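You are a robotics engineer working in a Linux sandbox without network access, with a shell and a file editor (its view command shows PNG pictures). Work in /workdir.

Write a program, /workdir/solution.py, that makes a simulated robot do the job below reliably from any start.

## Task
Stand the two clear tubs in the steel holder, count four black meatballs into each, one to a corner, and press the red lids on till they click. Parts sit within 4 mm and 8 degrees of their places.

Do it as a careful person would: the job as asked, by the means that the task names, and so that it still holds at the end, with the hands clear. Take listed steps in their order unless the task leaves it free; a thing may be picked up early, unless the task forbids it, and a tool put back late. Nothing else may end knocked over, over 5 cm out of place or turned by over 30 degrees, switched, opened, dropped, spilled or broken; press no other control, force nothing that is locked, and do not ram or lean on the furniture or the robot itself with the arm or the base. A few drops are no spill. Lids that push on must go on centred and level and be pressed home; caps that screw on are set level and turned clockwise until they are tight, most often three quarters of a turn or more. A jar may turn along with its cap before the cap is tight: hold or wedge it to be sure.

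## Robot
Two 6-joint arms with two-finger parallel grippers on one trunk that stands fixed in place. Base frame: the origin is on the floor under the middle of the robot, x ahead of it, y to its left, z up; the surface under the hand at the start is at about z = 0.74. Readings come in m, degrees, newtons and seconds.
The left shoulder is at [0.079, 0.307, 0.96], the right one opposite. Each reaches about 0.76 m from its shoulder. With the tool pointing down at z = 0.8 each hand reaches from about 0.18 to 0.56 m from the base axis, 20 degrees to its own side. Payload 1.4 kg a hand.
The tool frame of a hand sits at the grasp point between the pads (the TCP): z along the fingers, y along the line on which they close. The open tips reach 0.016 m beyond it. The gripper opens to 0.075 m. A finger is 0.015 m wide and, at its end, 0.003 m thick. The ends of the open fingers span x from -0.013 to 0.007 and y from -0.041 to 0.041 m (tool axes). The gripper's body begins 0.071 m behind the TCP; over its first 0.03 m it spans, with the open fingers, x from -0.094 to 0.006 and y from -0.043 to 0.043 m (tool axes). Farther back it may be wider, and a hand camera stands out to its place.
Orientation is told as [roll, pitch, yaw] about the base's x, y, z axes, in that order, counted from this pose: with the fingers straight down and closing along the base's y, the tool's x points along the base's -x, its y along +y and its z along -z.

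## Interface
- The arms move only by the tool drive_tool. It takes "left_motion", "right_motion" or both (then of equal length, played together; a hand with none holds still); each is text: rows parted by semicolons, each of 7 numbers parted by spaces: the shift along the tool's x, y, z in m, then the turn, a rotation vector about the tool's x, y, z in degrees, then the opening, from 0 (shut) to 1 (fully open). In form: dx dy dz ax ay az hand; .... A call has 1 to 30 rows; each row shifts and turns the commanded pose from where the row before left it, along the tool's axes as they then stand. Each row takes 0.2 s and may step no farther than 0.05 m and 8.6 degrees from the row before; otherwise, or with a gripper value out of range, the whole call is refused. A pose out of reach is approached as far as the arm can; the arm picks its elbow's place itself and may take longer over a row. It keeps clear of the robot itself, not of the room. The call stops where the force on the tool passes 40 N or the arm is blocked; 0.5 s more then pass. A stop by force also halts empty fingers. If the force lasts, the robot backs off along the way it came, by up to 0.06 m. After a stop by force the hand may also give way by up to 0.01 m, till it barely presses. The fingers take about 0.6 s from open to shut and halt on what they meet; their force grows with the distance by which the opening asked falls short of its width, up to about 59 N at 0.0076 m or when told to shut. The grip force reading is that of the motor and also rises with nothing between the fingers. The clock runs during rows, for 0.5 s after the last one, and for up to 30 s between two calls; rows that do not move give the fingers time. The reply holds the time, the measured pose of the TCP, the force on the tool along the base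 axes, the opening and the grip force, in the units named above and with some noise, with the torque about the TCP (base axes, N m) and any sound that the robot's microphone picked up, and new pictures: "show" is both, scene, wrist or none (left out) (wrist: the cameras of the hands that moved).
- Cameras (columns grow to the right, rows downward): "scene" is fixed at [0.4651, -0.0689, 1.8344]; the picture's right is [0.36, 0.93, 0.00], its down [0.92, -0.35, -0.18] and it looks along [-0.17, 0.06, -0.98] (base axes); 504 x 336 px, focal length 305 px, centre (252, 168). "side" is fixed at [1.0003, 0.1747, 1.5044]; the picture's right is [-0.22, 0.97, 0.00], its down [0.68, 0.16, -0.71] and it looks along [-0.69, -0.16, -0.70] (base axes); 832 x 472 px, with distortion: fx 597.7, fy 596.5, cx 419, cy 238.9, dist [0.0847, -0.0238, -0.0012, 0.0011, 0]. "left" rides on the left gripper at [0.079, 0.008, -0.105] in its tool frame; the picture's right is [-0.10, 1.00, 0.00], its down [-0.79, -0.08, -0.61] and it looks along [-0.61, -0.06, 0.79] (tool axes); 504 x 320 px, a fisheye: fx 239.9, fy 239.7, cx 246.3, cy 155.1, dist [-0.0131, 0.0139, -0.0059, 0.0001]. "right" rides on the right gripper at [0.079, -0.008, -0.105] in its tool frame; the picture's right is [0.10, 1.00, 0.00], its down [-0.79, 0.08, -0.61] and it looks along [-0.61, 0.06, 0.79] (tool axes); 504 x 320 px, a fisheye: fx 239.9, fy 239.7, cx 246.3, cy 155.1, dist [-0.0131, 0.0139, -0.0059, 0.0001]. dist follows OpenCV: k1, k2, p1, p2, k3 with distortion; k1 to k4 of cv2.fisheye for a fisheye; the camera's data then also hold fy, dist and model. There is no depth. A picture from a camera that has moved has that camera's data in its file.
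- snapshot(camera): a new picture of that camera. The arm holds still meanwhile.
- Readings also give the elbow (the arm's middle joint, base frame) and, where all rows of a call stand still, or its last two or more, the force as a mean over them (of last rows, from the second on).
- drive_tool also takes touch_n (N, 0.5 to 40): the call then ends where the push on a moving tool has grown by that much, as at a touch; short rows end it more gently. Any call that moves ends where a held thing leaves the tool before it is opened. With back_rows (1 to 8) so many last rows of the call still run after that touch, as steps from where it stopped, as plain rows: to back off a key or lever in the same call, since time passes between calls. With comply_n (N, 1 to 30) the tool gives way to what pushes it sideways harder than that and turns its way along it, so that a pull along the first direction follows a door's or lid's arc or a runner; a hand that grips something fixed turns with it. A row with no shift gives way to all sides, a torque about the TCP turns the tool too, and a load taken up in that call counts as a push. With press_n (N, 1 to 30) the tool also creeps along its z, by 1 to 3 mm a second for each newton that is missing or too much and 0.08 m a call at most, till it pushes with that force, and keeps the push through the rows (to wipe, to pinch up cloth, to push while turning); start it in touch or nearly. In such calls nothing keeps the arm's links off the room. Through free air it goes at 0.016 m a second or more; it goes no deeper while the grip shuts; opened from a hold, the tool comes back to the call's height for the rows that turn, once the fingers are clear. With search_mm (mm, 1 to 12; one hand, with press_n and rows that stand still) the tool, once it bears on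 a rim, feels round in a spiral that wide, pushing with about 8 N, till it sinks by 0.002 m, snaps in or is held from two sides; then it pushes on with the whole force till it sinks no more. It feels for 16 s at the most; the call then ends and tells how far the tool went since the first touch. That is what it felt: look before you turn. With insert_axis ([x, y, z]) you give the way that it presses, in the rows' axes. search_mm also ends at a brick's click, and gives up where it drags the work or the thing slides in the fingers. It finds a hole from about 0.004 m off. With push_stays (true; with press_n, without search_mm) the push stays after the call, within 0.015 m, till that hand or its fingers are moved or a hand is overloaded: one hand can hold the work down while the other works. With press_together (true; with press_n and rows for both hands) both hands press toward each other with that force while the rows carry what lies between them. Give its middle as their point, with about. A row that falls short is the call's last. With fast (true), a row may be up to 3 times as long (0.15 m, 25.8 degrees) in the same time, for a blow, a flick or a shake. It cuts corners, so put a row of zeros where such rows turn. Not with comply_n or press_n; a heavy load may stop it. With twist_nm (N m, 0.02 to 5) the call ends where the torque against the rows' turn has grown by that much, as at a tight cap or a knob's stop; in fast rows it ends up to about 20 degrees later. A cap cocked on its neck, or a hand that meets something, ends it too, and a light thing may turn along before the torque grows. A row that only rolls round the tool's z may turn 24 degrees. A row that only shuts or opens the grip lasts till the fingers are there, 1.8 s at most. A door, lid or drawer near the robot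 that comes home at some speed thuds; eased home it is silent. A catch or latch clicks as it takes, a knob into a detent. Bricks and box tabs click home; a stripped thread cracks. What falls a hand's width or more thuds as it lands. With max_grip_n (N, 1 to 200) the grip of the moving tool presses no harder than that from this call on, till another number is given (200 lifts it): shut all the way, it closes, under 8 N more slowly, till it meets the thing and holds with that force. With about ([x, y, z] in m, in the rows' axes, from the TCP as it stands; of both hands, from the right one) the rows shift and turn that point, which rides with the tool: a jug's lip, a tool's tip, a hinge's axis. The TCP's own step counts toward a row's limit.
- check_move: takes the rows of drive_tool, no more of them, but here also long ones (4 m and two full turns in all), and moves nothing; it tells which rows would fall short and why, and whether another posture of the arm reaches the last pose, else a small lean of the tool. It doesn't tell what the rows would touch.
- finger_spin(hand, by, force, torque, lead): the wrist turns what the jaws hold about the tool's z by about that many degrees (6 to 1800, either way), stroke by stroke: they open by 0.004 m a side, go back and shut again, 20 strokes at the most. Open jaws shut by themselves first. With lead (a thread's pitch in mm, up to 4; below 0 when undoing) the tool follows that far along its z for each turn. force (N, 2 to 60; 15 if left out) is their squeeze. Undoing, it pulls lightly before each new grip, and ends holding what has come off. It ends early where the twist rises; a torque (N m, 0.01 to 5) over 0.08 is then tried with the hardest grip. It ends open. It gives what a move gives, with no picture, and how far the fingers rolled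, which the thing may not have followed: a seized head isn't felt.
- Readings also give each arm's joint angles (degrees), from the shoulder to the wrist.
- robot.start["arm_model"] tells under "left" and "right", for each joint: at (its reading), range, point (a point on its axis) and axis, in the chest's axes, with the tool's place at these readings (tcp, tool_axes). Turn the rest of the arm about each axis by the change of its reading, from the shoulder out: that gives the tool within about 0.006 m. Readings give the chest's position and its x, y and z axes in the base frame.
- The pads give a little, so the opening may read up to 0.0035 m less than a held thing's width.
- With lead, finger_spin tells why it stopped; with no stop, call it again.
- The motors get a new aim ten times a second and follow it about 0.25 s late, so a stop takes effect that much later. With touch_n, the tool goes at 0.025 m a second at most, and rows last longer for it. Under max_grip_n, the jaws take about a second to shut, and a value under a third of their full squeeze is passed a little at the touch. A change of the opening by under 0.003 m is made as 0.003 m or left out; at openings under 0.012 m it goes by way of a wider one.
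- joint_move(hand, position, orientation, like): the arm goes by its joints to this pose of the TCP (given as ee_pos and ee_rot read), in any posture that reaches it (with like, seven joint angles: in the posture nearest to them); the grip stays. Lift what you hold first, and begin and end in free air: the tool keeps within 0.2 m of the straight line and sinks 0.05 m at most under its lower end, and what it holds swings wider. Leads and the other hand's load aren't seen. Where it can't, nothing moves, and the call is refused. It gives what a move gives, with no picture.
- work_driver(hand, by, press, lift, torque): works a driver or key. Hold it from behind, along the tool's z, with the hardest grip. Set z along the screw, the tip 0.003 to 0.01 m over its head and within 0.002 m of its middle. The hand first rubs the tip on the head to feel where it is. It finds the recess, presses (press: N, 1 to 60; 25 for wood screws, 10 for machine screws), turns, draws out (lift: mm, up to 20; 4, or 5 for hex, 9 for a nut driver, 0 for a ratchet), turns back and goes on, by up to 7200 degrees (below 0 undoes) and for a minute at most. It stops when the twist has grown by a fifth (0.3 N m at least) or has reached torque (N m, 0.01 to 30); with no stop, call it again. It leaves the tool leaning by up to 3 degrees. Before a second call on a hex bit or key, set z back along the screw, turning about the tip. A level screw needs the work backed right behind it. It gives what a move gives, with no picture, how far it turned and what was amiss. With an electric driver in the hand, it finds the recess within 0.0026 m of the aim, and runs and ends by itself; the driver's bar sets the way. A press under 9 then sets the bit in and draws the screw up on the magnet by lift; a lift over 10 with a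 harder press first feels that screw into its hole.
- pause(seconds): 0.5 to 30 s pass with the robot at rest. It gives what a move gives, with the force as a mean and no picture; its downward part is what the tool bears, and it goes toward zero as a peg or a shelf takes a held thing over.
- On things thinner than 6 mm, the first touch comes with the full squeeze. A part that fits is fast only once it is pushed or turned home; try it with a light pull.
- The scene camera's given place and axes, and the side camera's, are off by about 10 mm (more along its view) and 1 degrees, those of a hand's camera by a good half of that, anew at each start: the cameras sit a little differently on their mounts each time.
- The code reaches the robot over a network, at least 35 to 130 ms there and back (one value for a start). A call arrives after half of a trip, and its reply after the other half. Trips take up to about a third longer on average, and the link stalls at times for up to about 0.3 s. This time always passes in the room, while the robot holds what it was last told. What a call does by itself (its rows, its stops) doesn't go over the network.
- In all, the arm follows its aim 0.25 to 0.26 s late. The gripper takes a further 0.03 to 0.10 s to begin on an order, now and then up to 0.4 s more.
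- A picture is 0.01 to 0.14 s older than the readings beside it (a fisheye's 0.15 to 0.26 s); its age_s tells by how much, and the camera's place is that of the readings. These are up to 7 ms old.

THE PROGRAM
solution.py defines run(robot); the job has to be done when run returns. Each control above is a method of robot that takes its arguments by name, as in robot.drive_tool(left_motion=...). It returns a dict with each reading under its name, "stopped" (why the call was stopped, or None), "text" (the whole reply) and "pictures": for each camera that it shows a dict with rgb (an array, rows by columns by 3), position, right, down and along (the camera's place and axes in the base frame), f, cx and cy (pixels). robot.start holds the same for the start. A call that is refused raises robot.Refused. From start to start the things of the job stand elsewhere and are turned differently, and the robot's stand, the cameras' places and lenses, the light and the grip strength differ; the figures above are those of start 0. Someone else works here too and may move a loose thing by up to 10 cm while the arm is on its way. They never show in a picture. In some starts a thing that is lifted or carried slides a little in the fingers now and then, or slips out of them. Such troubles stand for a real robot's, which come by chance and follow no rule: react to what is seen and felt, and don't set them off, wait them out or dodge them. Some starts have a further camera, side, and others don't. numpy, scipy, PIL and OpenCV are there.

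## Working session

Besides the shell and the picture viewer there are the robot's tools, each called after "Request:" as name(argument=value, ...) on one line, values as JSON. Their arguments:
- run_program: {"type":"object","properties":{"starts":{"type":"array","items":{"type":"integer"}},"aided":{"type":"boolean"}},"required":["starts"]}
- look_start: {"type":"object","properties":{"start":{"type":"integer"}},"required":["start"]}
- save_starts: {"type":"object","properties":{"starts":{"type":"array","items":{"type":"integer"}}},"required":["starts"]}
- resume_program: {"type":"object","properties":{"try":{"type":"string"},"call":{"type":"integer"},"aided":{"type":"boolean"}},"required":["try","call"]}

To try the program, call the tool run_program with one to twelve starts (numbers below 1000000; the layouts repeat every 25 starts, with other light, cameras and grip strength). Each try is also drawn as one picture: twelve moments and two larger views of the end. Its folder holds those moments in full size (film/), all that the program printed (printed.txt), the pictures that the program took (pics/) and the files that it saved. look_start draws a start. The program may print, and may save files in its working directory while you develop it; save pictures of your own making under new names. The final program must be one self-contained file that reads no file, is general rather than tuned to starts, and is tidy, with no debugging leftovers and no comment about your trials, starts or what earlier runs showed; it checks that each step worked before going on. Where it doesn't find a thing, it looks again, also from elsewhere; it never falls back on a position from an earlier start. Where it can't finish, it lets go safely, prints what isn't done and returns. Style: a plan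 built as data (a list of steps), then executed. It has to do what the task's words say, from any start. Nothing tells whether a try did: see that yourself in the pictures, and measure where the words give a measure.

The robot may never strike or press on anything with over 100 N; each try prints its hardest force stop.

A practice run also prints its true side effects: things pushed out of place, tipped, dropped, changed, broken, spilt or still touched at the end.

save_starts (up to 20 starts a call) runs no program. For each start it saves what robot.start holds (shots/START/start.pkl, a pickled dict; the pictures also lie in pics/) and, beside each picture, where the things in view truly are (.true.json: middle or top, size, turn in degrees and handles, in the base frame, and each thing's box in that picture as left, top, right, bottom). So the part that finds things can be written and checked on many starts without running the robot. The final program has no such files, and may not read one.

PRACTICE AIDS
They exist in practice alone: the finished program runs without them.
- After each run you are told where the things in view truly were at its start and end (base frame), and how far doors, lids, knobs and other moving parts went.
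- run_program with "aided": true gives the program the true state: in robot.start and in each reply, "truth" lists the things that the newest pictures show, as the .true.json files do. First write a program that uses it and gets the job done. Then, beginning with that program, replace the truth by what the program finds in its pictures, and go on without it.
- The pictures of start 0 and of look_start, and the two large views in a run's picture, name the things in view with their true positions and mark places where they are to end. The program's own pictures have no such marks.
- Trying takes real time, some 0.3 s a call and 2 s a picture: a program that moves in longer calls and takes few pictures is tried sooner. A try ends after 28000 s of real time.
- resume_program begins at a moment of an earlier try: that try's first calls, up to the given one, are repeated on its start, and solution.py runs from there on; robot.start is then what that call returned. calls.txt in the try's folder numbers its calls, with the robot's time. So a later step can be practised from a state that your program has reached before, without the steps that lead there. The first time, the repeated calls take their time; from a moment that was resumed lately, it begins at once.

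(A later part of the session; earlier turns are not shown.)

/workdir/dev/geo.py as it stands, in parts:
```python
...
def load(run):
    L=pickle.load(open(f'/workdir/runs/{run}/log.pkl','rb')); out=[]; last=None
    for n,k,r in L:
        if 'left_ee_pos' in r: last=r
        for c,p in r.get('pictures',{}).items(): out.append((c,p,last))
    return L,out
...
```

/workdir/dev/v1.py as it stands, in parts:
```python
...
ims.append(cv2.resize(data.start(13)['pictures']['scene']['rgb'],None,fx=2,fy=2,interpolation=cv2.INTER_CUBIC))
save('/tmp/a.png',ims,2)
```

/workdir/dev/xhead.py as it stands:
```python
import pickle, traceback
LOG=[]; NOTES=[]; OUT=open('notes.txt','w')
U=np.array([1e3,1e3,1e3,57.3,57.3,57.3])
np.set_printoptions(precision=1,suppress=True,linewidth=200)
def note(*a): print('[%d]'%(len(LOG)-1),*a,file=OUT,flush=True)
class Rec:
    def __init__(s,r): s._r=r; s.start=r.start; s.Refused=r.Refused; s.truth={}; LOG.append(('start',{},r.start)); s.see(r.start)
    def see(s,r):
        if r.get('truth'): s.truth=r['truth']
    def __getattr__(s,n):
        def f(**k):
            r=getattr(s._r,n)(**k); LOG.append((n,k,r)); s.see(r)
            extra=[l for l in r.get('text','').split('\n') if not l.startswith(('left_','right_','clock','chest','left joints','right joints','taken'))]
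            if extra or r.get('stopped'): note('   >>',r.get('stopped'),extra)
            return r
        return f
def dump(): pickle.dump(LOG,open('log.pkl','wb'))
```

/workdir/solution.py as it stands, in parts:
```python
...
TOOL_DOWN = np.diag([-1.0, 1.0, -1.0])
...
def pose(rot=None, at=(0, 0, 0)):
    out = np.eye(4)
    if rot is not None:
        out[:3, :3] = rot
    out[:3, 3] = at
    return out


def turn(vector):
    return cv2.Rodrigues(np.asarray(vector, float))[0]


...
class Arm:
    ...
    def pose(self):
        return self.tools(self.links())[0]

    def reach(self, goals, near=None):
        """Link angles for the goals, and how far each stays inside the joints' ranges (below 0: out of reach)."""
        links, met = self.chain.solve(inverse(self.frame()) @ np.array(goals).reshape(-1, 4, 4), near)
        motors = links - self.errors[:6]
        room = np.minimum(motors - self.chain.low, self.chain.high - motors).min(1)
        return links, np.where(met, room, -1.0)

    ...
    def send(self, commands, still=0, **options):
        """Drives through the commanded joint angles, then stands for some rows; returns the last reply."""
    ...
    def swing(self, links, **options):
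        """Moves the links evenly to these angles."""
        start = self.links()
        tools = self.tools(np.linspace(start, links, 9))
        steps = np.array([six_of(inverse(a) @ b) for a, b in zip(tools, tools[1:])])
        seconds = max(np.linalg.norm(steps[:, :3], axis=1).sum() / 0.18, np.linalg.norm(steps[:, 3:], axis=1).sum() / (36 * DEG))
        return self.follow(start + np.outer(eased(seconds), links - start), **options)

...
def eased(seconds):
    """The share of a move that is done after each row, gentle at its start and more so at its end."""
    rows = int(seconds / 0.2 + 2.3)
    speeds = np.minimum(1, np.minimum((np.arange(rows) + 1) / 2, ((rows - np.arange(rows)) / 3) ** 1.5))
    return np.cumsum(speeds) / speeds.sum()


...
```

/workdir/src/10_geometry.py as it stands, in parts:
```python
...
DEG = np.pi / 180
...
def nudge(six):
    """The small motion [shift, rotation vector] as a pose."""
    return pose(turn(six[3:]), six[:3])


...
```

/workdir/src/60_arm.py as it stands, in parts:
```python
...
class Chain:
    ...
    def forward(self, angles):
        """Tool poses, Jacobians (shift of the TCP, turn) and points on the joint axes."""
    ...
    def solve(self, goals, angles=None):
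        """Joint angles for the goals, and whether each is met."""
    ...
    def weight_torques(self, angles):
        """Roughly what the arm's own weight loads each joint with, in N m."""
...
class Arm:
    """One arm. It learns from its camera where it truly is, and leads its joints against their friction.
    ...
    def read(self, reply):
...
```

```bash
cd /workdir/dev; cat > jt.py <<'E'
from core import *
def joint_log(run,h):
    L,_=load(run)
    class R: start=L[0][2]
    A=Arm(R,h); cmd=A.chain.forward(A.angles)[0][0]; q=A.angles.copy(); out=[]
    for i,(n,k,r) in enumerate(L[1:],1):
        if n!='drive_tool' or h+'_motion' not in k: continue
        rows=np.array([[float(x) for x in row.split()] for row in k[h+'_motion'].split(';')])
        for row in rows:
            cmd=cmd@nudge(np.r_[row[:3],row[3:6]*DEG])
            q=A.chain.solve(cmd[None],q)[0][0]
        A.read(r); out.append((i,len(rows),q.copy(),A.angles.copy(),r,A.chain.weight_torques(A.angles)[0]))
    return out
if __name__=='__main__':
    last=None
    for i,n,c,q,r,t in joint_log('005_start16','right'):
        if 7<=i<=75 and last is not None: print('%3d %2d'%(i,n),'dc',' '.join('%6.2f'%v for v in np.degrees(c-last[0])),'| dq',' '.join('%6.2f'%v for v in np.degrees(q-last[1])),'| c-q',' '.join('%5.2f'%v for v in np.degrees(c-q)))
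        last=c,q
E
OMP_NUM_THREADS=1 python jt.py
```

```text
  7 15 dc  52.16  50.29 -59.04   9.10   2.31  36.98 | dq  52.37  49.56 -56.90   7.02   0.82  36.70 | c-q  0.08  1.54 -1.09  0.96  0.87  0.73
  8  1 dc   0.00   0.00   0.00   0.00   0.00   0.00 | dq   0.00   0.03  -0.06   0.03   0.00  -0.00 | c-q  0.08  1.51 -1.03  0.92  0.86  0.73
  9 10 dc  -3.99  -4.07  13.95 -12.15  -2.53  42.67 | dq  -3.45  -1.10  12.20  -9.80  -0.72  42.41 | c-q -0.47 -1.46  0.73 -1.43 -0.94  1.00
 10  1 dc   0.00   0.00   0.00   0.00   0.00   0.00 | dq  -0.01   0.00  -0.00  -0.00   0.00   0.10 | c-q -0.46 -1.46  0.73 -1.43 -0.95  0.90
 11 18 dc   7.81  -0.44   0.95  -0.90  -0.25 -95.27 | dq   7.07  -0.15   1.18  -1.19  -0.49 -93.61 | c-q  0.28 -1.75  0.50 -1.14 -0.71 -0.76
 12  1 dc   0.00   0.00   0.00   0.00   0.00   0.00 | dq   0.02  -0.03   0.02  -0.03  -0.01  -0.30 | c-q  0.27 -1.72  0.48 -1.11 -0.70 -0.46
 14  8 dc  13.31 -10.91  29.57 -18.51   2.45  35.81 | dq  13.33 -10.78  29.54 -18.67   0.79  34.41 | c-q  0.25 -1.85  0.51 -0.96  0.97  0.94
 15  1 dc   0.00   0.00   0.00   0.00   0.00   0.00 | dq   0.00  -0.01  -0.03  -0.22  -0.00   0.20 | c-q  0.25 -1.84  0.54 -0.74  0.97  0.74
 16  5 dc  -1.45   4.71   1.22  -2.71  -2.61  -2.65 | dq  -0.72   1.32   1.24  -2.57  -0.69  -1.30 | c-q -0.49  1.55  0.52 -0.88 -0.95 -0.60
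 17  4 dc  -0.04   0.09  -0.00   2.47  -0.15   2.14 | dq   0.01   0.01   0.13   0.39  -0.00   1.00 | c-q -0.53  1.64  0.39  1.19 -1.09  0.53
 18  1 dc   0.00   0.00   0.00   0.00   0.00   0.00 | dq  -0.02   0.01   0.01  -0.00  -0.09  -0.00 | c-q -0.50  1.63  0.38  1.19 -1.01  0.54
 19  4 dc  -0.00  -0.02   0.18  -2.56  -0.00  -2.11 | dq   0.01   0.09   0.03  -0.36  -0.01  -0.70 | c-q -0.52  1.52  0.53 -1.01 -1.00 -0.87
 20  5 dc   0.00   2.67   1.88  -4.60  -0.00  -0.09 | dq  -0.06   2.66   1.60  -4.43  -0.32  -0.30 | c-q -0.46  1.53  0.81 -1.18 -0.68 -0.66
 21  4 dc  -0.00  -3.46   0.21  -0.15   2.30   1.81 | dq  -0.06  -0.21   0.40  -0.49   0.62   0.39 | c-q -0.40 -1.72  0.61 -0.83  0.99  0.75
 22  1 dc   0.00   0.00   0.00   0.00   0.00   0.00 | dq   0.01  -0.02   0.07  -0.12   0.20   0.00 | c-q -0.41 -1.71  0.54 -0.71  0.79  0.75
 23  2 dc   0.00   0.00   0.00   0.00   0.00   0.00 | dq  -0.01  -0.00   0.01   0.01   0.00  -0.00 | c-q -0.40 -1.70  0.54 -0.72  0.79  0.75
 24  1 dc   0.00   0.00   0.00   0.00   0.00   0.00 | dq  -0.01  -0.02   0.01   0.02   0.00  -0.00 | c-q -0.39 -1.69  0.53 -0.73  0.79  0.75
 26  7 dc   1.10  -3.82  -4.81   9.28  -2.43  -0.03 | dq   0.46  -3.81  -2.49   7.12  -0.53   0.21 | c-q  0.24 -1.70 -1.79  1.43 -1.11  0.52
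 27  1 dc   0.00   0.00   0.00   0.00   0.00   0.00 | dq  -0.03  -0.00  -0.04   0.06  -0.09  -0.00 | c-q  0.27 -1.70 -1.75  1.36 -1.03  0.52
 29  7 dc -17.86   5.64  -4.28   1.98   2.42 -18.39 | dq -17.31   2.23  -4.65   2.33   0.90 -17.00 | c-q -0.28  1.71 -1.38  1.01  0.49 -0.86
 30  1 dc   0.00   0.00   0.00   0.00   0.00   0.00 | dq   0.00   0.04  -0.07   0.10  -0.00  -0.10 | c-q -0.28  1.67 -1.31  0.91  0.49 -0.76
 31  5 dc   1.57   1.51   3.38  -5.01  -2.11   2.16 | dq   0.87   1.83   1.14  -2.91  -0.88   0.60 | c-q  0.42  1.35  0.92 -1.19 -0.73  0.80
 32  4 dc   0.11  -3.53   0.24  -0.20   2.15   0.05 | dq   0.24  -0.18   0.49  -0.43   0.48   0.20 | c-q  0.29 -2.01  0.68 -0.97  0.94  0.65
 33  4 dc  -1.04  -0.21  -2.26   2.56   0.20  -1.88 | dq  -0.32  -0.56  -0.47   0.61   0.21  -0.50 | c-q -0.43 -1.66 -1.12  0.99  0.93 -0.73
 34  4 dc  -0.09   3.50   2.18  -2.43   0.03   1.81 | dq   0.00   0.12   1.16  -0.99   0.00   0.40 | c-q -0.52  1.72 -0.10 -0.46  0.96  0.68
 35  1 dc   0.00   0.00   0.00   0.00   0.00   0.00 | dq  -0.01   0.01   0.01  -0.00   0.00  -0.00 | c-q -0.51  1.71 -0.10 -0.46  0.95  0.68
 36  4 dc  -0.37  -0.06  -1.62   2.11  -2.36  -2.22 | dq  -0.37   0.06  -0.15   0.52  -0.61  -0.80 | c-q -0.51  1.60 -1.58  1.13 -0.80 -0.75
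 37  4 dc   0.00  -3.37  -0.22   0.02   0.00   0.00 | dq  -0.00  -0.23  -0.05  -0.03   0.00  -0.10 | c-q -0.50 -1.54 -1.75  1.19 -0.80 -0.65
 38  4 dc  -0.00   3.46  -0.18   0.04   0.00   1.76 | dq  -0.06   0.15  -0.39   0.24  -0.08   0.30 | c-q -0.44  1.77 -1.55  0.99 -0.72  0.82
 40  7 dc   1.11   1.66   3.19  -4.96   2.04   0.10 | dq   0.45   0.98   1.28  -2.77   0.58   0.30 | c-q  0.22  2.46  0.36 -1.21  0.75  0.62
 41  5 dc  -1.12   0.45   0.07  -0.45  -2.06  -1.83 | dq  -0.34   0.32  -0.07  -0.28  -0.38  -0.50 | c-q -0.56  2.59  0.50 -1.38 -0.93 -0.71
 42  1 dc   0.00   0.00   0.00   0.00   0.00   0.00 | dq  -0.02   0.03   0.02  -0.10  -0.09  -0.00 | c-q -0.54  2.56  0.48 -1.28 -0.83 -0.71
 44  2 dc   0.00   0.00   0.00   0.00   0.00   0.00 | dq  -0.17   0.90  -0.02  -0.06  -0.21   0.00 | c-q -0.37  1.66  0.50 -1.22 -0.62 -0.71
 45  1 dc   0.00   0.00   0.00   0.00   0.00   0.00 | dq  -0.01  -0.02   0.02  -0.03   0.00  -0.00 | c-q -0.37  1.68  0.49 -1.19 -0.63 -0.71
 47  7 dc   1.10  -7.39  -5.28   9.24   1.97   1.87 | dq   0.41  -3.68  -3.59   7.20   0.40   0.40 | c-q  0.32 -2.03 -1.21  0.86  0.94  0.75
 48  1 dc   0.00   0.00   0.00   0.00   0.00   0.00 | dq   0.01  -0.02  -0.01   0.01  -0.00   0.00 | c-q  0.32 -2.01 -1.20  0.85  0.95  0.75
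 52  2 dc   0.00   0.00   0.00   0.00   0.00   0.00 | dq   0.01  -0.12  -0.04  -0.03  -0.01   0.10 | c-q  0.30 -1.89 -1.16  0.88  0.95  0.65
 53  8 dc -20.86  16.04 -23.14  11.45   0.50  10.35 | dq -20.41  12.00 -22.27  10.93   0.81  10.20 | c-q -0.14  2.15 -2.02  1.40  0.64  0.80
 54  1 dc   0.00   0.00   0.00   0.00   0.00   0.00 | dq  -0.01   0.02  -0.04   0.04   0.00   0.10 | c-q -0.13  2.13 -1.99  1.36  0.64  0.71
 55  6 dc   1.32   2.73   4.56  -7.71  -2.38   0.00 | dq   0.86   2.71   2.55  -5.75  -0.89   0.20 | c-q  0.32  2.14  0.03 -0.59 -0.85  0.51
 56  4 dc  -0.95  -4.27  -2.24   2.93   1.95  -1.76 | dq  -0.34  -0.12  -1.01   1.40   0.28  -0.69 | c-q -0.29 -2.01 -1.20  0.94  0.83 -0.55
 57  4 dc   0.01   0.03   2.03  -2.54  -0.03   1.84 | dq  -0.03  -0.13   0.41  -0.77   0.01   0.50 | c-q -0.24 -1.85  0.42 -0.83  0.79  0.79
 58  4 dc   0.00   4.16   0.15  -0.00  -0.00   0.00 | dq   0.02   0.19   0.71  -0.38  -0.01   0.10 | c-q -0.27  2.12 -0.14 -0.45  0.80  0.69
 59  1 dc   0.00   0.00   0.00   0.00   0.00   0.00 | dq  -0.01   0.01   0.00  -0.00   0.00  -0.00 | c-q -0.26  2.10 -0.14 -0.45  0.79  0.69
 60  6 dc   0.00   1.83   1.70  -3.75   0.41  -1.81 | dq   0.01   1.94   1.37  -3.50   0.20  -0.50 | c-q -0.27  1.99  0.18 -0.70  1.01 -0.62
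 61  4 dc   0.00  -4.30   0.14   2.22   0.18  -0.03 | dq  -0.05  -0.61   0.38   0.19   0.02  -0.10 | c-q -0.22 -1.70 -0.06  1.34  1.17 -0.54
 62  2 dc   0.00   0.00   0.00   0.00   0.00   0.00 | dq   0.02  -0.04   0.11  -0.03   0.19  -0.10 | c-q -0.25 -1.66 -0.17  1.36  0.98 -0.45
 63  1 dc   0.00   0.00   0.00   0.00   0.00   0.00 | dq   0.00  -0.01   0.01   0.02  -0.00   0.00 | c-q -0.25 -1.65 -0.18  1.35  0.98 -0.45
 64  9 dc   0.00  -3.36  -8.77  11.07  -2.18   1.89 | dq  -0.02  -3.07  -7.01  11.06  -0.39   0.70 | c-q -0.23 -1.93 -1.93  1.35 -0.81  0.75
 65  7 dc  15.24 -15.82  29.90 -15.27  -0.14  14.30 | dq  14.81 -15.63  27.11 -12.77  -0.30  14.40 | c-q  0.20 -2.12  0.86 -1.15 -0.65  0.65
 66  1 dc   0.00   0.00   0.00   0.00   0.00   0.00 | dq   0.01   0.00  -0.02  -0.02  -0.00   0.10 | c-q  0.20 -2.13  0.87 -1.13 -0.64  0.55
 67  5 dc  -1.03   5.00   2.80  -4.03   2.45  -1.63 | dq  -0.36   1.28   3.17  -4.31   0.88  -0.40 | c-q -0.48  1.60  0.50 -0.85  0.93 -0.68
 68  4 dc  -0.14  -4.31   0.11   2.65  -2.18  -0.10 | dq  -0.12  -0.95   0.34   0.72  -0.39  -0.20 | c-q -0.49 -1.76  0.26  1.08 -0.86 -0.57
 69  4 dc  -0.03   4.06  -2.21  -2.55  -0.11   1.64 | dq  -0.10   0.39  -0.30  -0.80  -0.20   0.40 | c-q -0.42  1.90 -1.65 -0.67 -0.77  0.67
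 70  4 dc   0.99   0.11   2.04   2.43   2.11   0.00 | dq   0.34   0.21   0.13   0.52   0.28   0.00 | c-q  0.23  1.80  0.27  1.25  1.05  0.67
 71  1 dc   0.00   0.00   0.00   0.00   0.00   0.00 | dq   0.01   0.03  -0.02   0.02  -0.00   0.00 | c-q  0.23  1.77  0.28  1.22  1.05  0.67
 72  5 dc   0.12   1.07   1.07  -4.42   0.11   0.00 | dq   0.04   0.91   0.76  -1.74   0.23   0.19 | c-q  0.31  1.93  0.60 -1.45  0.93  0.48
 73  4 dc   0.06   0.05   0.24  -0.45  -2.12  -1.60 | dq   0.02   0.03  -0.01  -0.03  -0.31  -0.40 | c-q  0.35  1.95  0.84 -1.87 -0.88 -0.72
 74  3 dc   0.04   0.04   0.24  -0.45  -0.09  -0.10 | dq   0.01  -0.01   0.03  -0.06  -0.00   0.00 | c-q  0.38  2.00  1.05 -2.26 -0.96 -0.82
 75  3 dc   0.04   0.05   0.22  -0.45  -0.08  -0.10 | dq   0.03  -0.00   0.19  -0.21   0.03  -0.31 | c-q  0.39  2.05  1.07 -2.50 -1.08 -0.61
```

```bash
cd /workdir; cat > dev/x4.py <<'E'
def hand_at(at,yaw,pitch=0): return pose(turn([0,0,yaw*DEG])@turn([0,-pitch*DEG,0])@TOOL_DOWN,at)
def run(robot):
    robot=Rec(robot); R=[]
    A=Arm(robot,'right')
    A.swing(A.reach(hand_at([.42,-.15,.93],20))[0][0])
    def s(tag,cs,still=0):
        A.send(np.array(cs),still); R.append((tag,A.command.copy(),A.angles.copy()))
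    w=np.array([1,1,1,-1,1,1.])
    c0=A.angles.copy()
    s('init',[c0-3*DEG*w])
    for sg,n in((1,40),(-1,40)):
        for i in range(n): s('stair',[A.command+sg*.15*DEG*w])
    for rows in(1,4):
        for sg in(1,-1):
            s('rev',[A.command+sg*4*DEG*w*k/4 for k in range(1,5)])
            for d in(.3,.6,1,.3,.6,1,.3): s('step%d'%rows,[A.command+sg*d*DEG*w*k/rows for k in range(1,rows+1)])
    rng=np.random.default_rng(0); f=np.array([.4,1.8,1.3,1.2,.9,.7])*DEG
    for per,n in((1,10),(1,20),(2,20)):
        for i in range(10):
            c=c0+rng.uniform(-.6,.6,6)*DEG
            amp=np.linspace(1.6,.5,n//per)
            s('dith%d_%d'%(per,n),[c+f*a*(-1)**(k+i)*w for k,a in enumerate(amp) for _ in range(per)]+[c])
    for rows in(3,8):
        for i in range(16):
            sg=(-1)**i; c=A.command; g=c0+sg*w*(f+rng.uniform(.3,1.5,6)*DEG)
            s('alt%d'%rows,[c+(g-c)*k for k in eased(rows*.2)])
    pickle.dump(R,open('R.pkl','wb'))
E
cat src/[0-9]*.py dev/xhead.py dev/x4.py > solution.py
```

```text
(no output)
```

Request:
run_program(starts=[16,7])

```text
start 16: the program ran to its end; ended at 310 s after 176 calls; force stops 0; side effects: none; picture: runs/006_start16/film.png
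truly, at the start (base frame, m): portion tub middle [0.418, 0.103, 0.767], turned 137.0 degrees; boiled meatball middle [0.569, -0.066, 0.764], turned -20.0 degrees; boiled meatball middle [0.502, 0.092, 0.753], turned 5.0 degrees; boiled meatball middle [0.336, 0.073, 0.763], turned -113.0 degrees; boiled meatball middle [0.434, -0.289, 0.763], turned 164.0 degrees; portion tub middle [0.308, 0.004, 0.767], turned -135.0 degrees; boiled meatball middle [0.595, -0.119, 0.764], turned -76.0 degrees; boiled meatball middle [0.388, -0.257, 0.763], turned -97.0 degrees; boiled meatball middle [0.528, -0.168, 0.764], turned -167.0 degrees; boiled meatball middle [0.494, -0.201, 0.764], turned -33.0 degrees; tub lid middle [0.257, -0.104, 0.762], turned -135.0 degrees; tub lid middle [0.349, -0.196, 0.762], turned -135.0 degrees; tub holder middle [0.429, -0.047, 0.759], turned -135.0 degrees; grey work board middle [0.407, -0.081, 0.753], turned -135.0 degrees; red t-shirt middle [0.632, 0.148, 0.784], its own corners (two of the hem, then the upper outer ends) [[0.572, 0.076, 0.743], [0.626, 0.169, 0.742], [0.667, 0.0, 0.752], [0.541, 0.141, 0.741]], the middle of its top edge [0.733, 0.203, 0.745], 12% lying open
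truly, at the end (base frame, m): portion tub middle [0.418, 0.103, 0.767], turned 137.0 degrees; boiled meatball middle [0.569, -0.066, 0.764], turned -20.0 degrees; boiled meatball middle [0.502, 0.092, 0.753], turned 5.0 degrees; boiled meatball middle [0.336, 0.073, 0.763], turned -113.0 degrees; boiled meatball middle [0.434, -0.289, 0.763], turned 164.0 degrees; portion tub middle [0.308, 0.004, 0.767], turned -135.0 degrees; boiled meatball middle [0.595, -0.119, 0.764], turned -76.0 degrees; boiled meatball middle [0.388, -0.257, 0.763], turned -97.0 degrees; boiled meatball middle [0.528, -0.168, 0.764], turned -167.0 degrees; boiled meatball middle [0.494, -0.201, 0.764], turned -33.0 degrees; tub lid middle [0.257, -0.104, 0.762], turned -135.0 degrees; tub lid middle [0.349, -0.196, 0.762], turned -135.0 degrees; grey work board middle [0.407, -0.081, 0.753], turned -135.0 degrees; tub holder middle [0.429, -0.047, 0.759], turned -135.0 degrees; red t-shirt middle [0.632, 0.148, 0.784], its own corners (two of the hem, then the upper outer ends) [[0.572, 0.076, 0.743], [0.626, 0.169, 0.742], [0.667, 0.0, 0.752], [0.541, 0.141, 0.741]], the middle of its top edge [0.733, 0.203, 0.745], 12% lying open

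start 7: the program ran to its end; ended at 307 s after 176 calls; force stops 0; side effects: none; picture: runs/006_start7/film.png
truly, at the start (base frame, m): portion tub middle [0.367, 0.102, 0.767], turned 59.0 degrees; boiled meatball middle [0.49, -0.005, 0.763], turned 49.0 degrees; boiled meatball middle [0.44, -0.176, 0.764], turned 72.0 degrees; boiled meatball middle [0.401, -0.261, 0.763], turned -118.0 degrees; boiled meatball middle [0.356, -0.307, 0.763], turned -78.0 degrees; portion tub middle [0.251, -0.011, 0.767], turned -99.0 degrees; boiled meatball middle [0.636, -0.142, 0.753], turned 94.0 degrees; boiled meatball middle [0.528, -0.166, 0.764], turned 78.0 degrees; boiled meatball middle [0.439, -0.295, 0.763], turned 117.0 degrees; boiled meatball middle [0.458, -0.237, 0.764], turned -33.0 degrees; tub lid middle [0.221, -0.139, 0.762], turned -135.0 degrees; tub lid middle [0.276, -0.244, 0.762], turned -26.0 degrees; grey work board middle [0.371, -0.117, 0.753], turned -135.0 degrees; tub holder middle [0.394, -0.083, 0.759], turned -135.0 degrees; red t-shirt middle [0.597, 0.112, 0.784], its own corners (two of the hem, then the upper outer ends) [[0.536, 0.04, 0.743], [0.591, 0.133, 0.742], [0.631, -0.036, 0.752], [0.506, 0.106, 0.741]], the middle of its top edge [0.698, 0.168, 0.745], 12% lying open
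truly, at the end (base frame, m): portion tub middle [0.367, 0.102, 0.767], turned 59.0 degrees; boiled meatball middle [0.49, -0.005, 0.763], turned 49.0 degrees; boiled meatball middle [0.44, -0.176, 0.764], turned 72.0 degrees; boiled meatball middle [0.401, -0.261, 0.763], turned -118.0 degrees; boiled meatball middle [0.356, -0.307, 0.763], turned -78.0 degrees; portion tub middle [0.251, -0.011, 0.767], turned -99.0 degrees; boiled meatball middle [0.636, -0.142, 0.753], turned 94.0 degrees; boiled meatball middle [0.528, -0.166, 0.764], turned 78.0 degrees; boiled meatball middle [0.439, -0.295, 0.763], turned 117.0 degrees; boiled meatball middle [0.458, -0.237, 0.764], turned -33.0 degrees; tub lid middle [0.221, -0.139, 0.762], turned -135.0 degrees; tub lid middle [0.276, -0.244, 0.762], turned -26.0 degrees; tub holder middle [0.394, -0.083, 0.759], turned -135.0 degrees; grey work board middle [0.371, -0.117, 0.753], turned -135.0 degrees; red t-shirt middle [0.597, 0.112, 0.784], its own corners (two of the hem, then the upper outer ends) [[0.536, 0.04, 0.743], [0.591, 0.133, 0.742], [0.631, -0.036, 0.752], [0.506, 0.106, 0.741]], the middle of its top edge [0.698, 0.168, 0.745], 12% lying open
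```

```bash
cd /workdir/dev; cat > p4.py <<'E'
import pickle,numpy as np,matplotlib; matplotlib.use('Agg'); import matplotlib.pyplot as plt
fig,ax=plt.subplots(6,2,figsize=(20,14))
for c,run in enumerate(('006_start16','006_start7')):
    R=pickle.load(open(f'/workdir/runs/{run}/R.pkl','rb'))
    C=np.degrees([r[1] for r in R]);Q=np.degrees([r[2] for r in R]);T=[r[0] for r in R]
    for j in range(6):
        a=ax[j,c]; a.plot(C[:,j]-Q[:,j],'.-'); a.grid()
        for i in range(1,len(T)):
            if T[i]!=T[i-1]: a.axvline(i-.5,c='k',lw=.5); j==0 and a.text(i,0,T[i],rotation=90)
plt.tight_layout();plt.savefig('/tmp/a.png',dpi=80)
E
python p4.py 2>&1 | tail -1
```

```text
ModuleNotFoundError: No module named 'matplotlib'
```

```bash
cd /workdir/dev; cat > p4.py <<'E'
import pickle,numpy as np,cv2
im=np.full((1200,1800,3),255,np.uint8)
for c,run in enumerate(('006_start16','006_start7')):
    R=pickle.load(open(f'/workdir/runs/{run}/R.pkl','rb'))
    C=np.degrees([r[1] for r in R]);Q=np.degrees([r[2] for r in R]);T=[r[0] for r in R]
    for j in range(6):
        X=lambda i:int(c*900+10+i*5); Y=lambda v:int(j*200+100-v*38)
        for g in(-2,-1,0,1,2): cv2.line(im,(X(0),Y(g)),(X(175),Y(g)),(150,150,150) if g==0 else(220,220,220))
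        for i in range(1,len(T)):
            if T[i]!=T[i-1]:
                cv2.line(im,(X(i)-2,j*200),(X(i)-2,j*200+200),(200,230,200))
                if j==0 and T[i]!='rev': cv2.putText(im,T[i],(X(i),15+(i%3)*12),0,.4,(0,0,0))
            cv2.line(im,(X(i-1),Y(C[i-1,j]-Q[i-1,j])),(X(i),Y(C[i,j]-Q[i,j])),(255,170,170)); cv2.circle(im,(X(i),Y(C[i,j]-Q[i,j])),2,(200,0,0),-1)
cv2.imwrite('/tmp/a.png',im)
E
python p4.py
```

```text
(no output)
```

View /tmp/a.png

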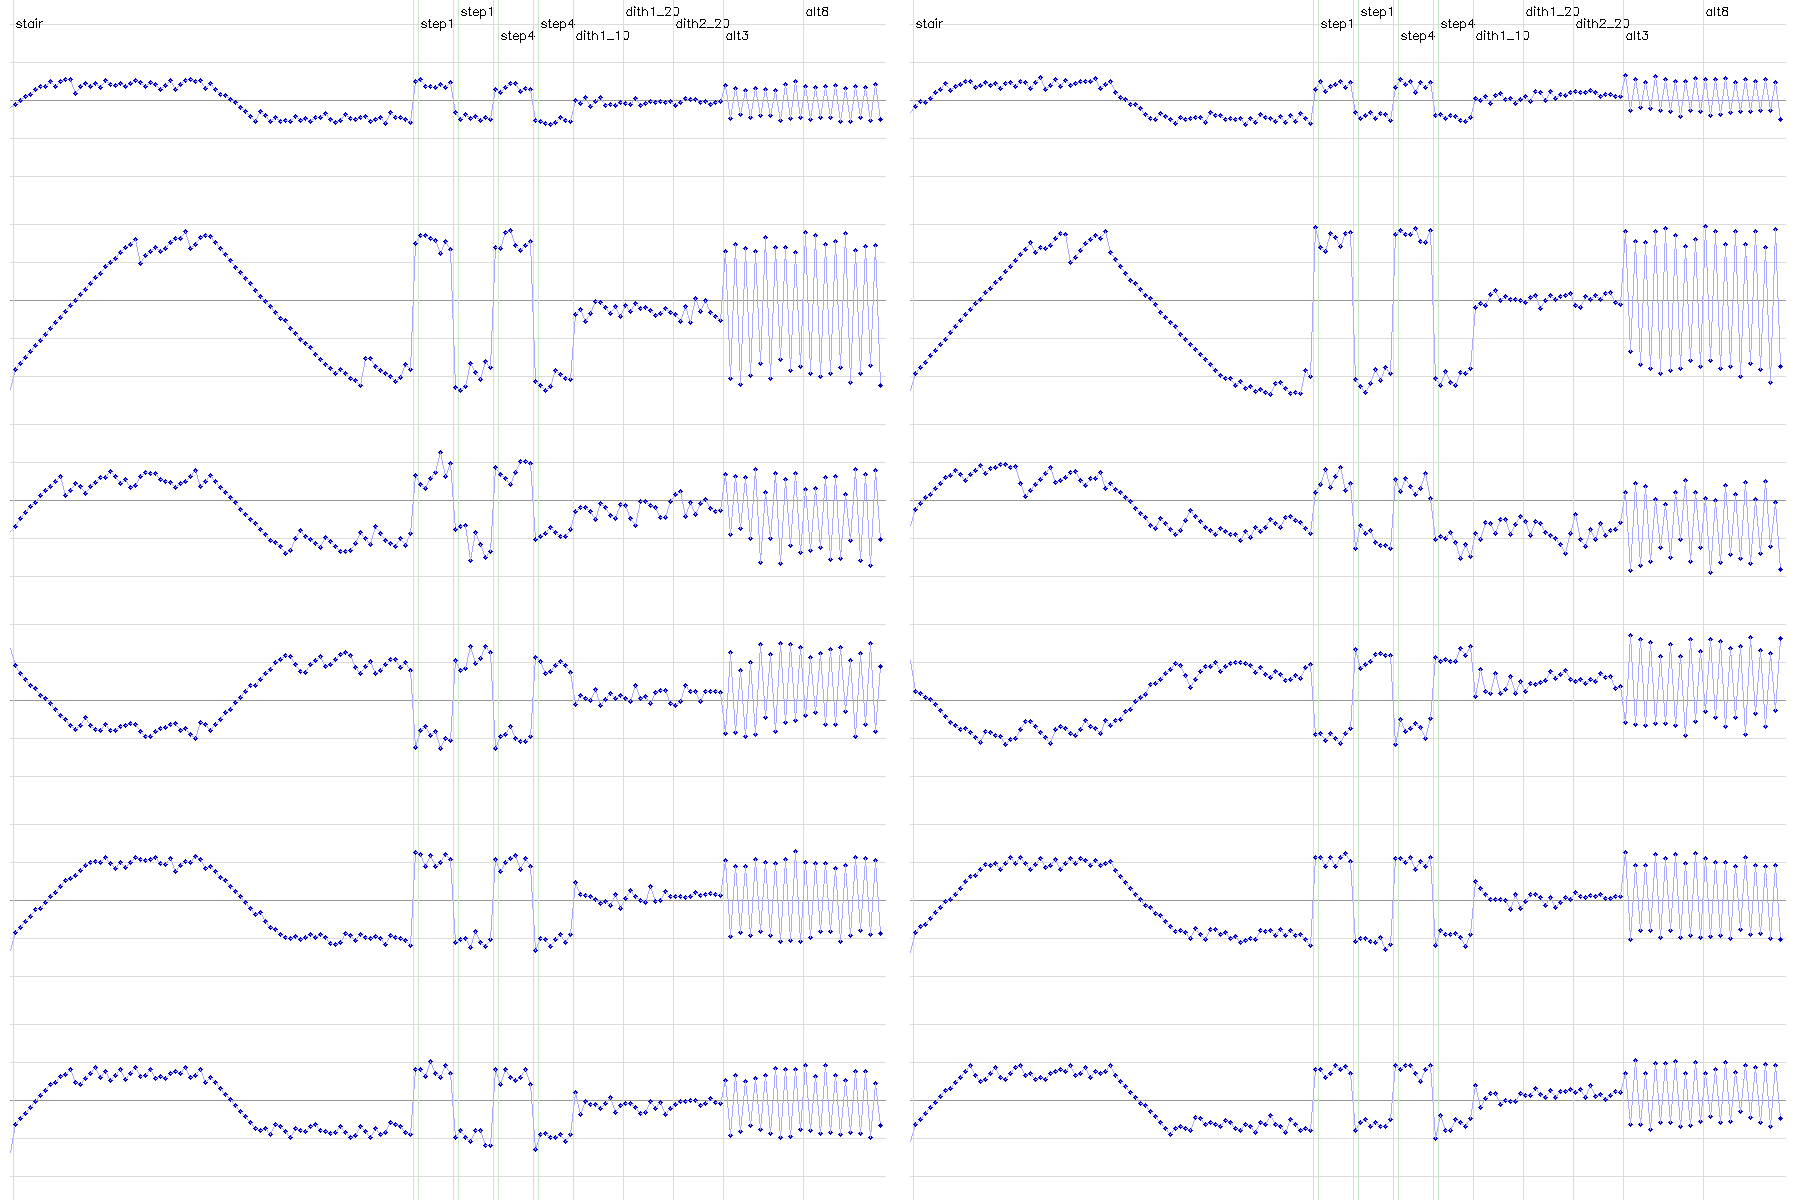

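```bash
cd /workdir/dev; cat > p5.py <<'E'
import pickle,numpy as np,cv2
im=np.full((1200,1800,3),255,np.uint8)
for c,run in enumerate(('006_start16','006_start7')):
    R=pickle.load(open(f'/workdir/runs/{run}/R.pkl','rb'))
    C=np.degrees([r[1] for r in R]);Q=np.degrees([r[2] for r in R]);T=[r[0] for r in R]
    for j in range(6):
        q0=np.median(Q[:,j])
        X=lambda q:int(c*900+450+(q-q0)*60); Y=lambda v:int(j*200+100-v*38)
        for g in(-2,-1,0,1,2): cv2.line(im,(X(q0-7),Y(g)),(X(q0+7),Y(g)),(150,150,150) if g==0 else(220,220,220))
        for g in range(-7,8): cv2.line(im,(X(q0+g),j*200+10),(X(q0+g),j*200+190),(230,230,230))
        for i in range(1,len(T)):
            col={'s':(200,0,0),'d':(0,150,0),'a':(0,0,220),'r':(0,0,0)}[T[i][0]]
            if T[i].startswith('step'): col=(200,0,200)
            cv2.circle(im,(X(Q[i,j]),Y(C[i,j]-Q[i,j])),2,col,-1)
cv2.imwrite('/tmp/a.png',im)
E
python p5.py
```

```text
(no output)
```

View /tmp/a.png

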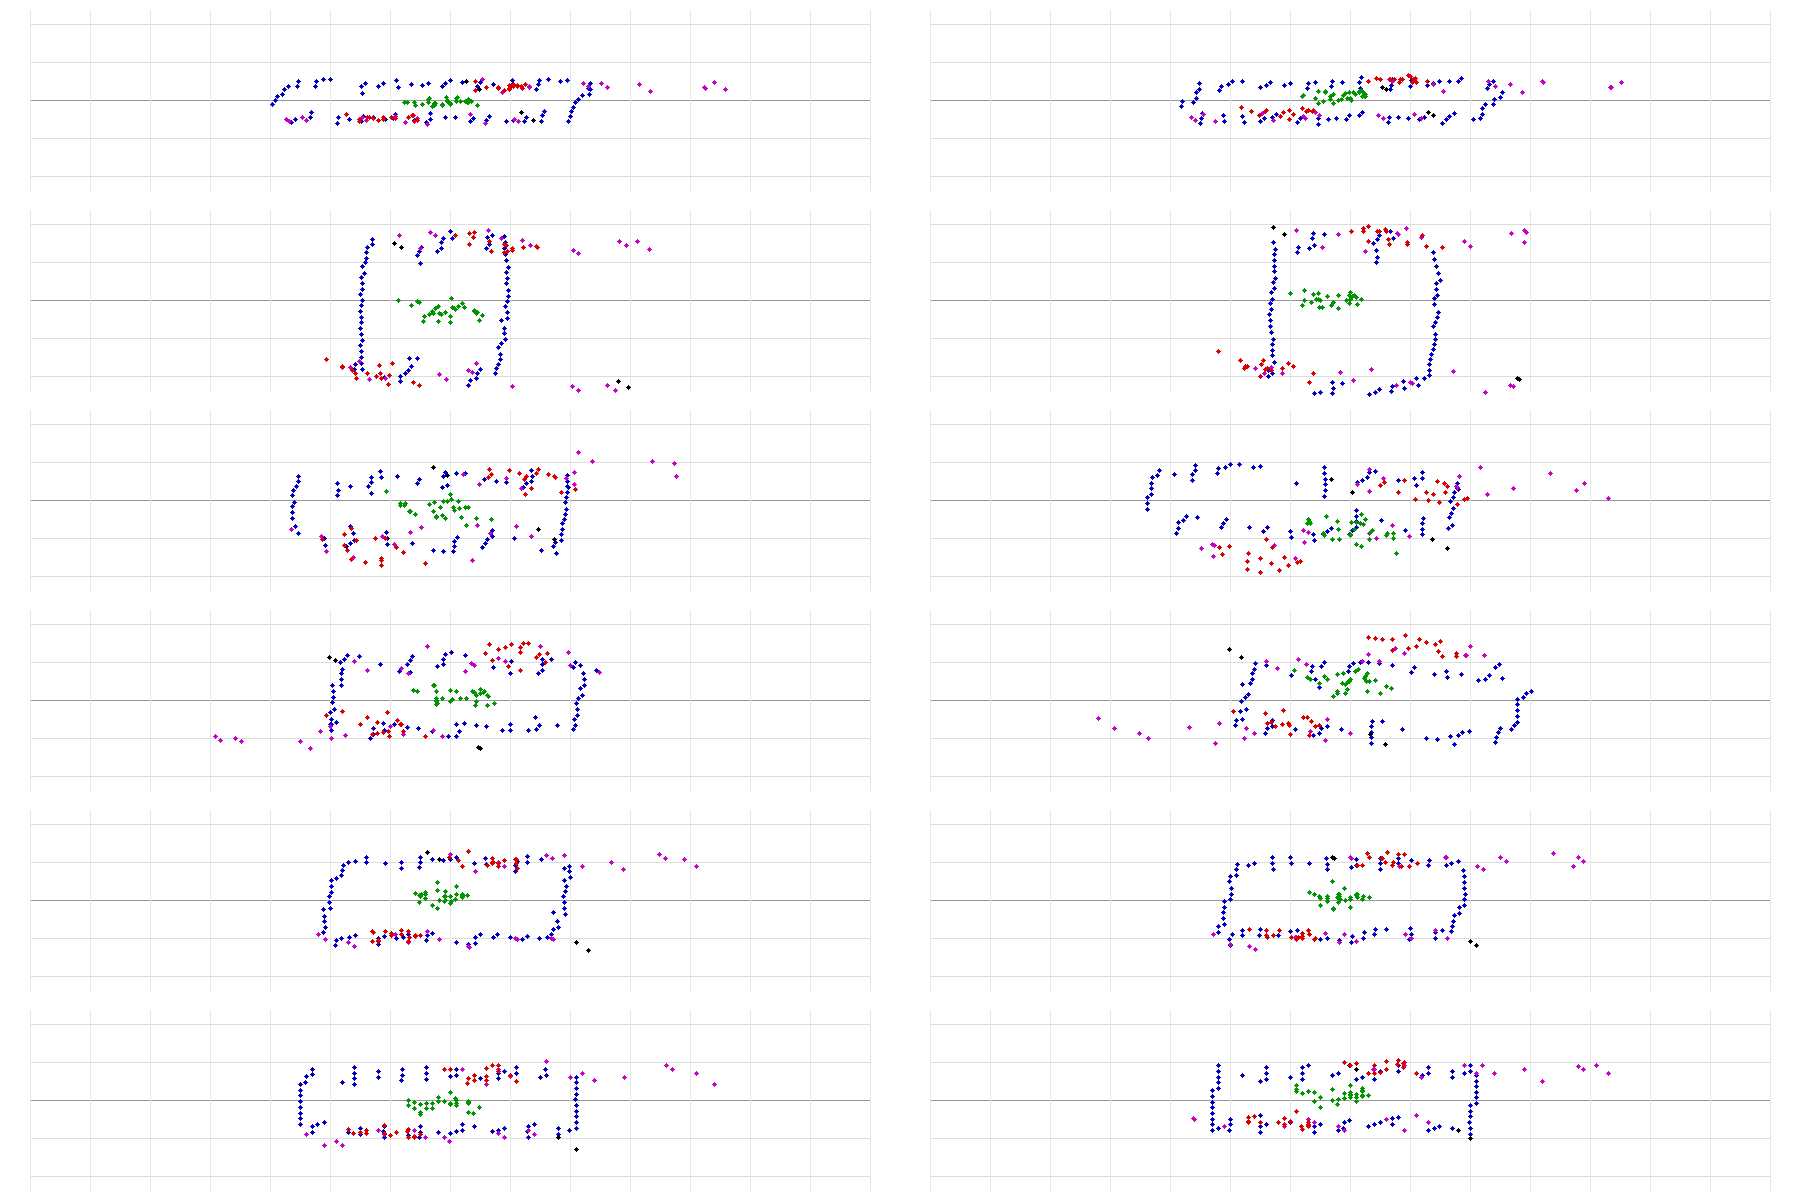

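```bash
cd /workdir/dev; cat > jt2.py <<'E'
from jt import *
D=[]
for run,h,lim in(('006_start16','right',999),('006_start7','right',999),('005_start16','right',205),('004_start1','left',999),('004_start7','right',999),('004_start16','left',999)):
    L,_=load(run)
    class R: start=L[0][2]
    A=Arm(R,h); X=[];Y=[];G=[]
    for i,n,c,q,r,t in joint_log(run,h):
        if i>lim: break
        J=A.chain.forward(q)[1][0]; w=np.r_[r[h+'_wrist_force'],r[h+'_wrist_torque']]
        X.append(c-q);Y.append(J.T@w);G.append(t)
    X,Y,G=map(np.array,(X,Y,G))
    print(run,h,len(X))
    o=[]
    for j in range(6):
        M=np.c_[X[:,j],np.ones(len(X))]; k=np.linalg.lstsq(M,Y[:,j],rcond=None)[0]; res=Y[:,j]-M@k
        o.append('k%6.1f b%5.2f res%4.2f deg'%(k[0],k[1],np.degrees(res.std()/abs(k[0]))))
    print('  ',' | '.join(o))
E
OMP_NUM_THREADS=1 python jt2.py
```

```text
Traceback (most recent call last):
  File "/workdir/dev/jt2.py", line 4, in <module>
    L,_=load(run)
        ~~~~^^^^^
  File "/workdir/dev/geo.py", line 31, in load
    L=pickle.load(open(f'/workdir/runs/{run}/log.pkl','rb')); out=[]; last=None
                  ~~~~^^^^^^^^^^^^^^^^^^^^^^^^^^^^^^^^^^^^^
FileNotFoundError: [Errno 2] No such file or directory: '/workdir/runs/006_start16/log.pkl'
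```

```bash
cd /workdir/dev; sed -i "s/('006_start16','right',999),('006_start7','right',999),//" jt2.py; OMP_NUM_THREADS=1 python jt2.py
```

```text
005_start16 right 180
   k -54.5 b-0.16 res0.37 deg | k -21.5 b-0.46 res2.99 deg | k -15.0 b-0.71 res3.30 deg | k  -2.1 b-0.18 res16.99 deg | k  -7.6 b 0.01 res1.04 deg | k  -4.1 b-0.00 res0.86 deg
004_start1 left 33
   k -21.5 b-0.06 res0.69 deg | k  10.7 b 0.13 res1.84 deg | k -44.9 b 0.05 res0.74 deg | k  23.2 b 0.11 res1.43 deg | k   1.1 b 0.03 res5.55 deg | k  -2.0 b-0.02 res3.09 deg
004_start7 right 33
   k -17.0 b-0.01 res0.67 deg | k  10.9 b 0.10 res1.17 deg | k -51.2 b-0.17 res0.44 deg | k  23.3 b 0.01 res1.21 deg | k  -1.3 b-0.01 res4.40 deg | k  -4.0 b 0.01 res0.97 deg
004_start16 left 33
   k -11.8 b 0.00 res0.95 deg | k  12.3 b 0.18 res1.32 deg | k -49.4 b 0.12 res0.51 deg | k  28.2 b 0.11 res1.08 deg | k  -2.3 b-0.01 res2.03 deg | k  -1.9 b-0.02 res3.23 deg
```

```bash
cd /workdir/dev; cat > jt3.py <<'E'
from jt import *
for run,h,lim in(('005_start16','right',70),('004_start1','left',999),('004_start7','right',999)):
    L,_=load(run)
    class R: start=L[0][2]
    A=Arm(R,h); M=[];Y=[];M2=[]
    for i,n,c,q,r,t in joint_log(run,h):
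        if i>lim or i in range(39,44): continue
        J=A.chain.forward(q)[1][0]; w=np.r_[r[h+'_wrist_force'],r[h+'_wrist_torque']]
        B=np.linalg.inv(J.T); M.append(np.c_[B*(c-q),B]); Y.append(w)
        if run[:3]=='005' and 28<i<40: print(i,np.degrees(c-q),w,J.T@w)
    M,Y=np.array(M),np.array(Y)
    for sl in(slice(0,3),slice(3,6)):
        m=M[:,sl].reshape(-1,12); y=Y[:,sl].ravel(); k=np.linalg.lstsq(m,y,rcond=None)[0]; print(run,k,'res',(y-m@k).std(),y.std())
E
OMP_NUM_THREADS=1 python jt3.py
```

```text
29 [-0.28  1.71 -1.38  1.01  0.49 -0.86] [-3.   -1.3  -0.6   0.05 -0.03  0.01] [ 0.18  0.63  1.09  0.69 -0.12  0.05]
30 [-0.28  1.67 -1.31  0.91  0.49 -0.76] [-4.4  -1.5  -0.1   0.05 -0.02 -0.01] [ 0.38  0.62  1.42  1.03 -0.22  0.11]
31 [ 0.42  1.35  0.92 -1.19 -0.73  0.8 ] [ 0.6  -0.9   1.2  -0.06  0.03  0.07] [-0.37 -0.41 -0.17  0.11  0.23 -0.11]
32 [ 0.29 -2.01  0.68 -0.97  0.94  0.65] [ 3.1   2.7  -1.1  -0.01  0.08  0.01] [ 0.27 -0.15 -1.08 -0.96 -0.14 -0.04]
33 [-0.43 -1.66 -1.12  0.99  0.93 -0.73] [ 0.4   1.   -0.9   0.04  0.01  0.  ] [ 0.26  0.2  -0.13 -0.27 -0.15  0.01]
34 [-0.52  1.72 -0.1  -0.46  0.96  0.68] [ 0.4  -0.5   2.3   0.02  0.04  0.  ] [-0.26 -0.87 -0.43  0.12  0.09 -0.03]
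35 [-0.51  1.71 -0.1  -0.46  0.95  0.68] [-0.6   0.4   0.8   0.    0.03 -0.03] [ 0.23 -0.24 -0.03  0.13 -0.12  0.06]
36 [-0.51  1.6  -1.58  1.13 -0.8  -0.75] [-3.   -1.7   0.    0.02 -0.02 -0.04] [ 0.01  0.51  1.12  0.8  -0.04  0.09]
37 [-0.5  -1.54 -1.75  1.19 -0.8  -0.65] [ 0.5  -0.2  -1.9  -0.01 -0.05 -0.05] [-0.22  0.64  0.22 -0.2   0.09  0.03]
38 [-0.44  1.77 -1.55  0.99 -0.72  0.82] [-4.   -1.7   0.3  -0.01 -0.07  0.04] [ 0.3   0.49  1.31  0.99 -0.07  0.05]
005_start16 [ -18.96  -12.2   -12.99    3.52   -5.64   -5.57 -272.08    7.14    7.02    7.15   -1.63  272.14] res 0.8692981950666671 1.8505345063062535
005_start16 [ 4.28  0.13 -0.06 -0.87 -1.69 -1.71  0.02  0.01  0.02  0.02 -0.01 -0.  ] res 0.025686148771231758 0.03683709239079465
004_start1 [-19.88 -24.09   0.05  -9.04 -25.67  -2.95  -7.95   0.13   0.16   0.11   1.08   7.9 ] res 0.6664593313498242 2.0996719320461046
004_start1 [-1.46 -0.16  0.21 -1.34 -1.68 -1.4  -0.04  0.02  0.02  0.01  0.02 -0.01] res 0.021869972996142798 0.04122641488112466
004_start7 [-16.11 -19.73  -9.76  -2.48  12.71  -3.44  -3.12  -1.57  -1.57  -1.57   0.36   3.13] res 0.6411882710482639 1.7553015589640841
004_start7 [-2.14 -0.99  0.99 -1.85 -1.56 -1.12  0.   -0.01 -0.02 -0.   -0.    0.01] res 0.023691677949175254 0.03698956247192031
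```

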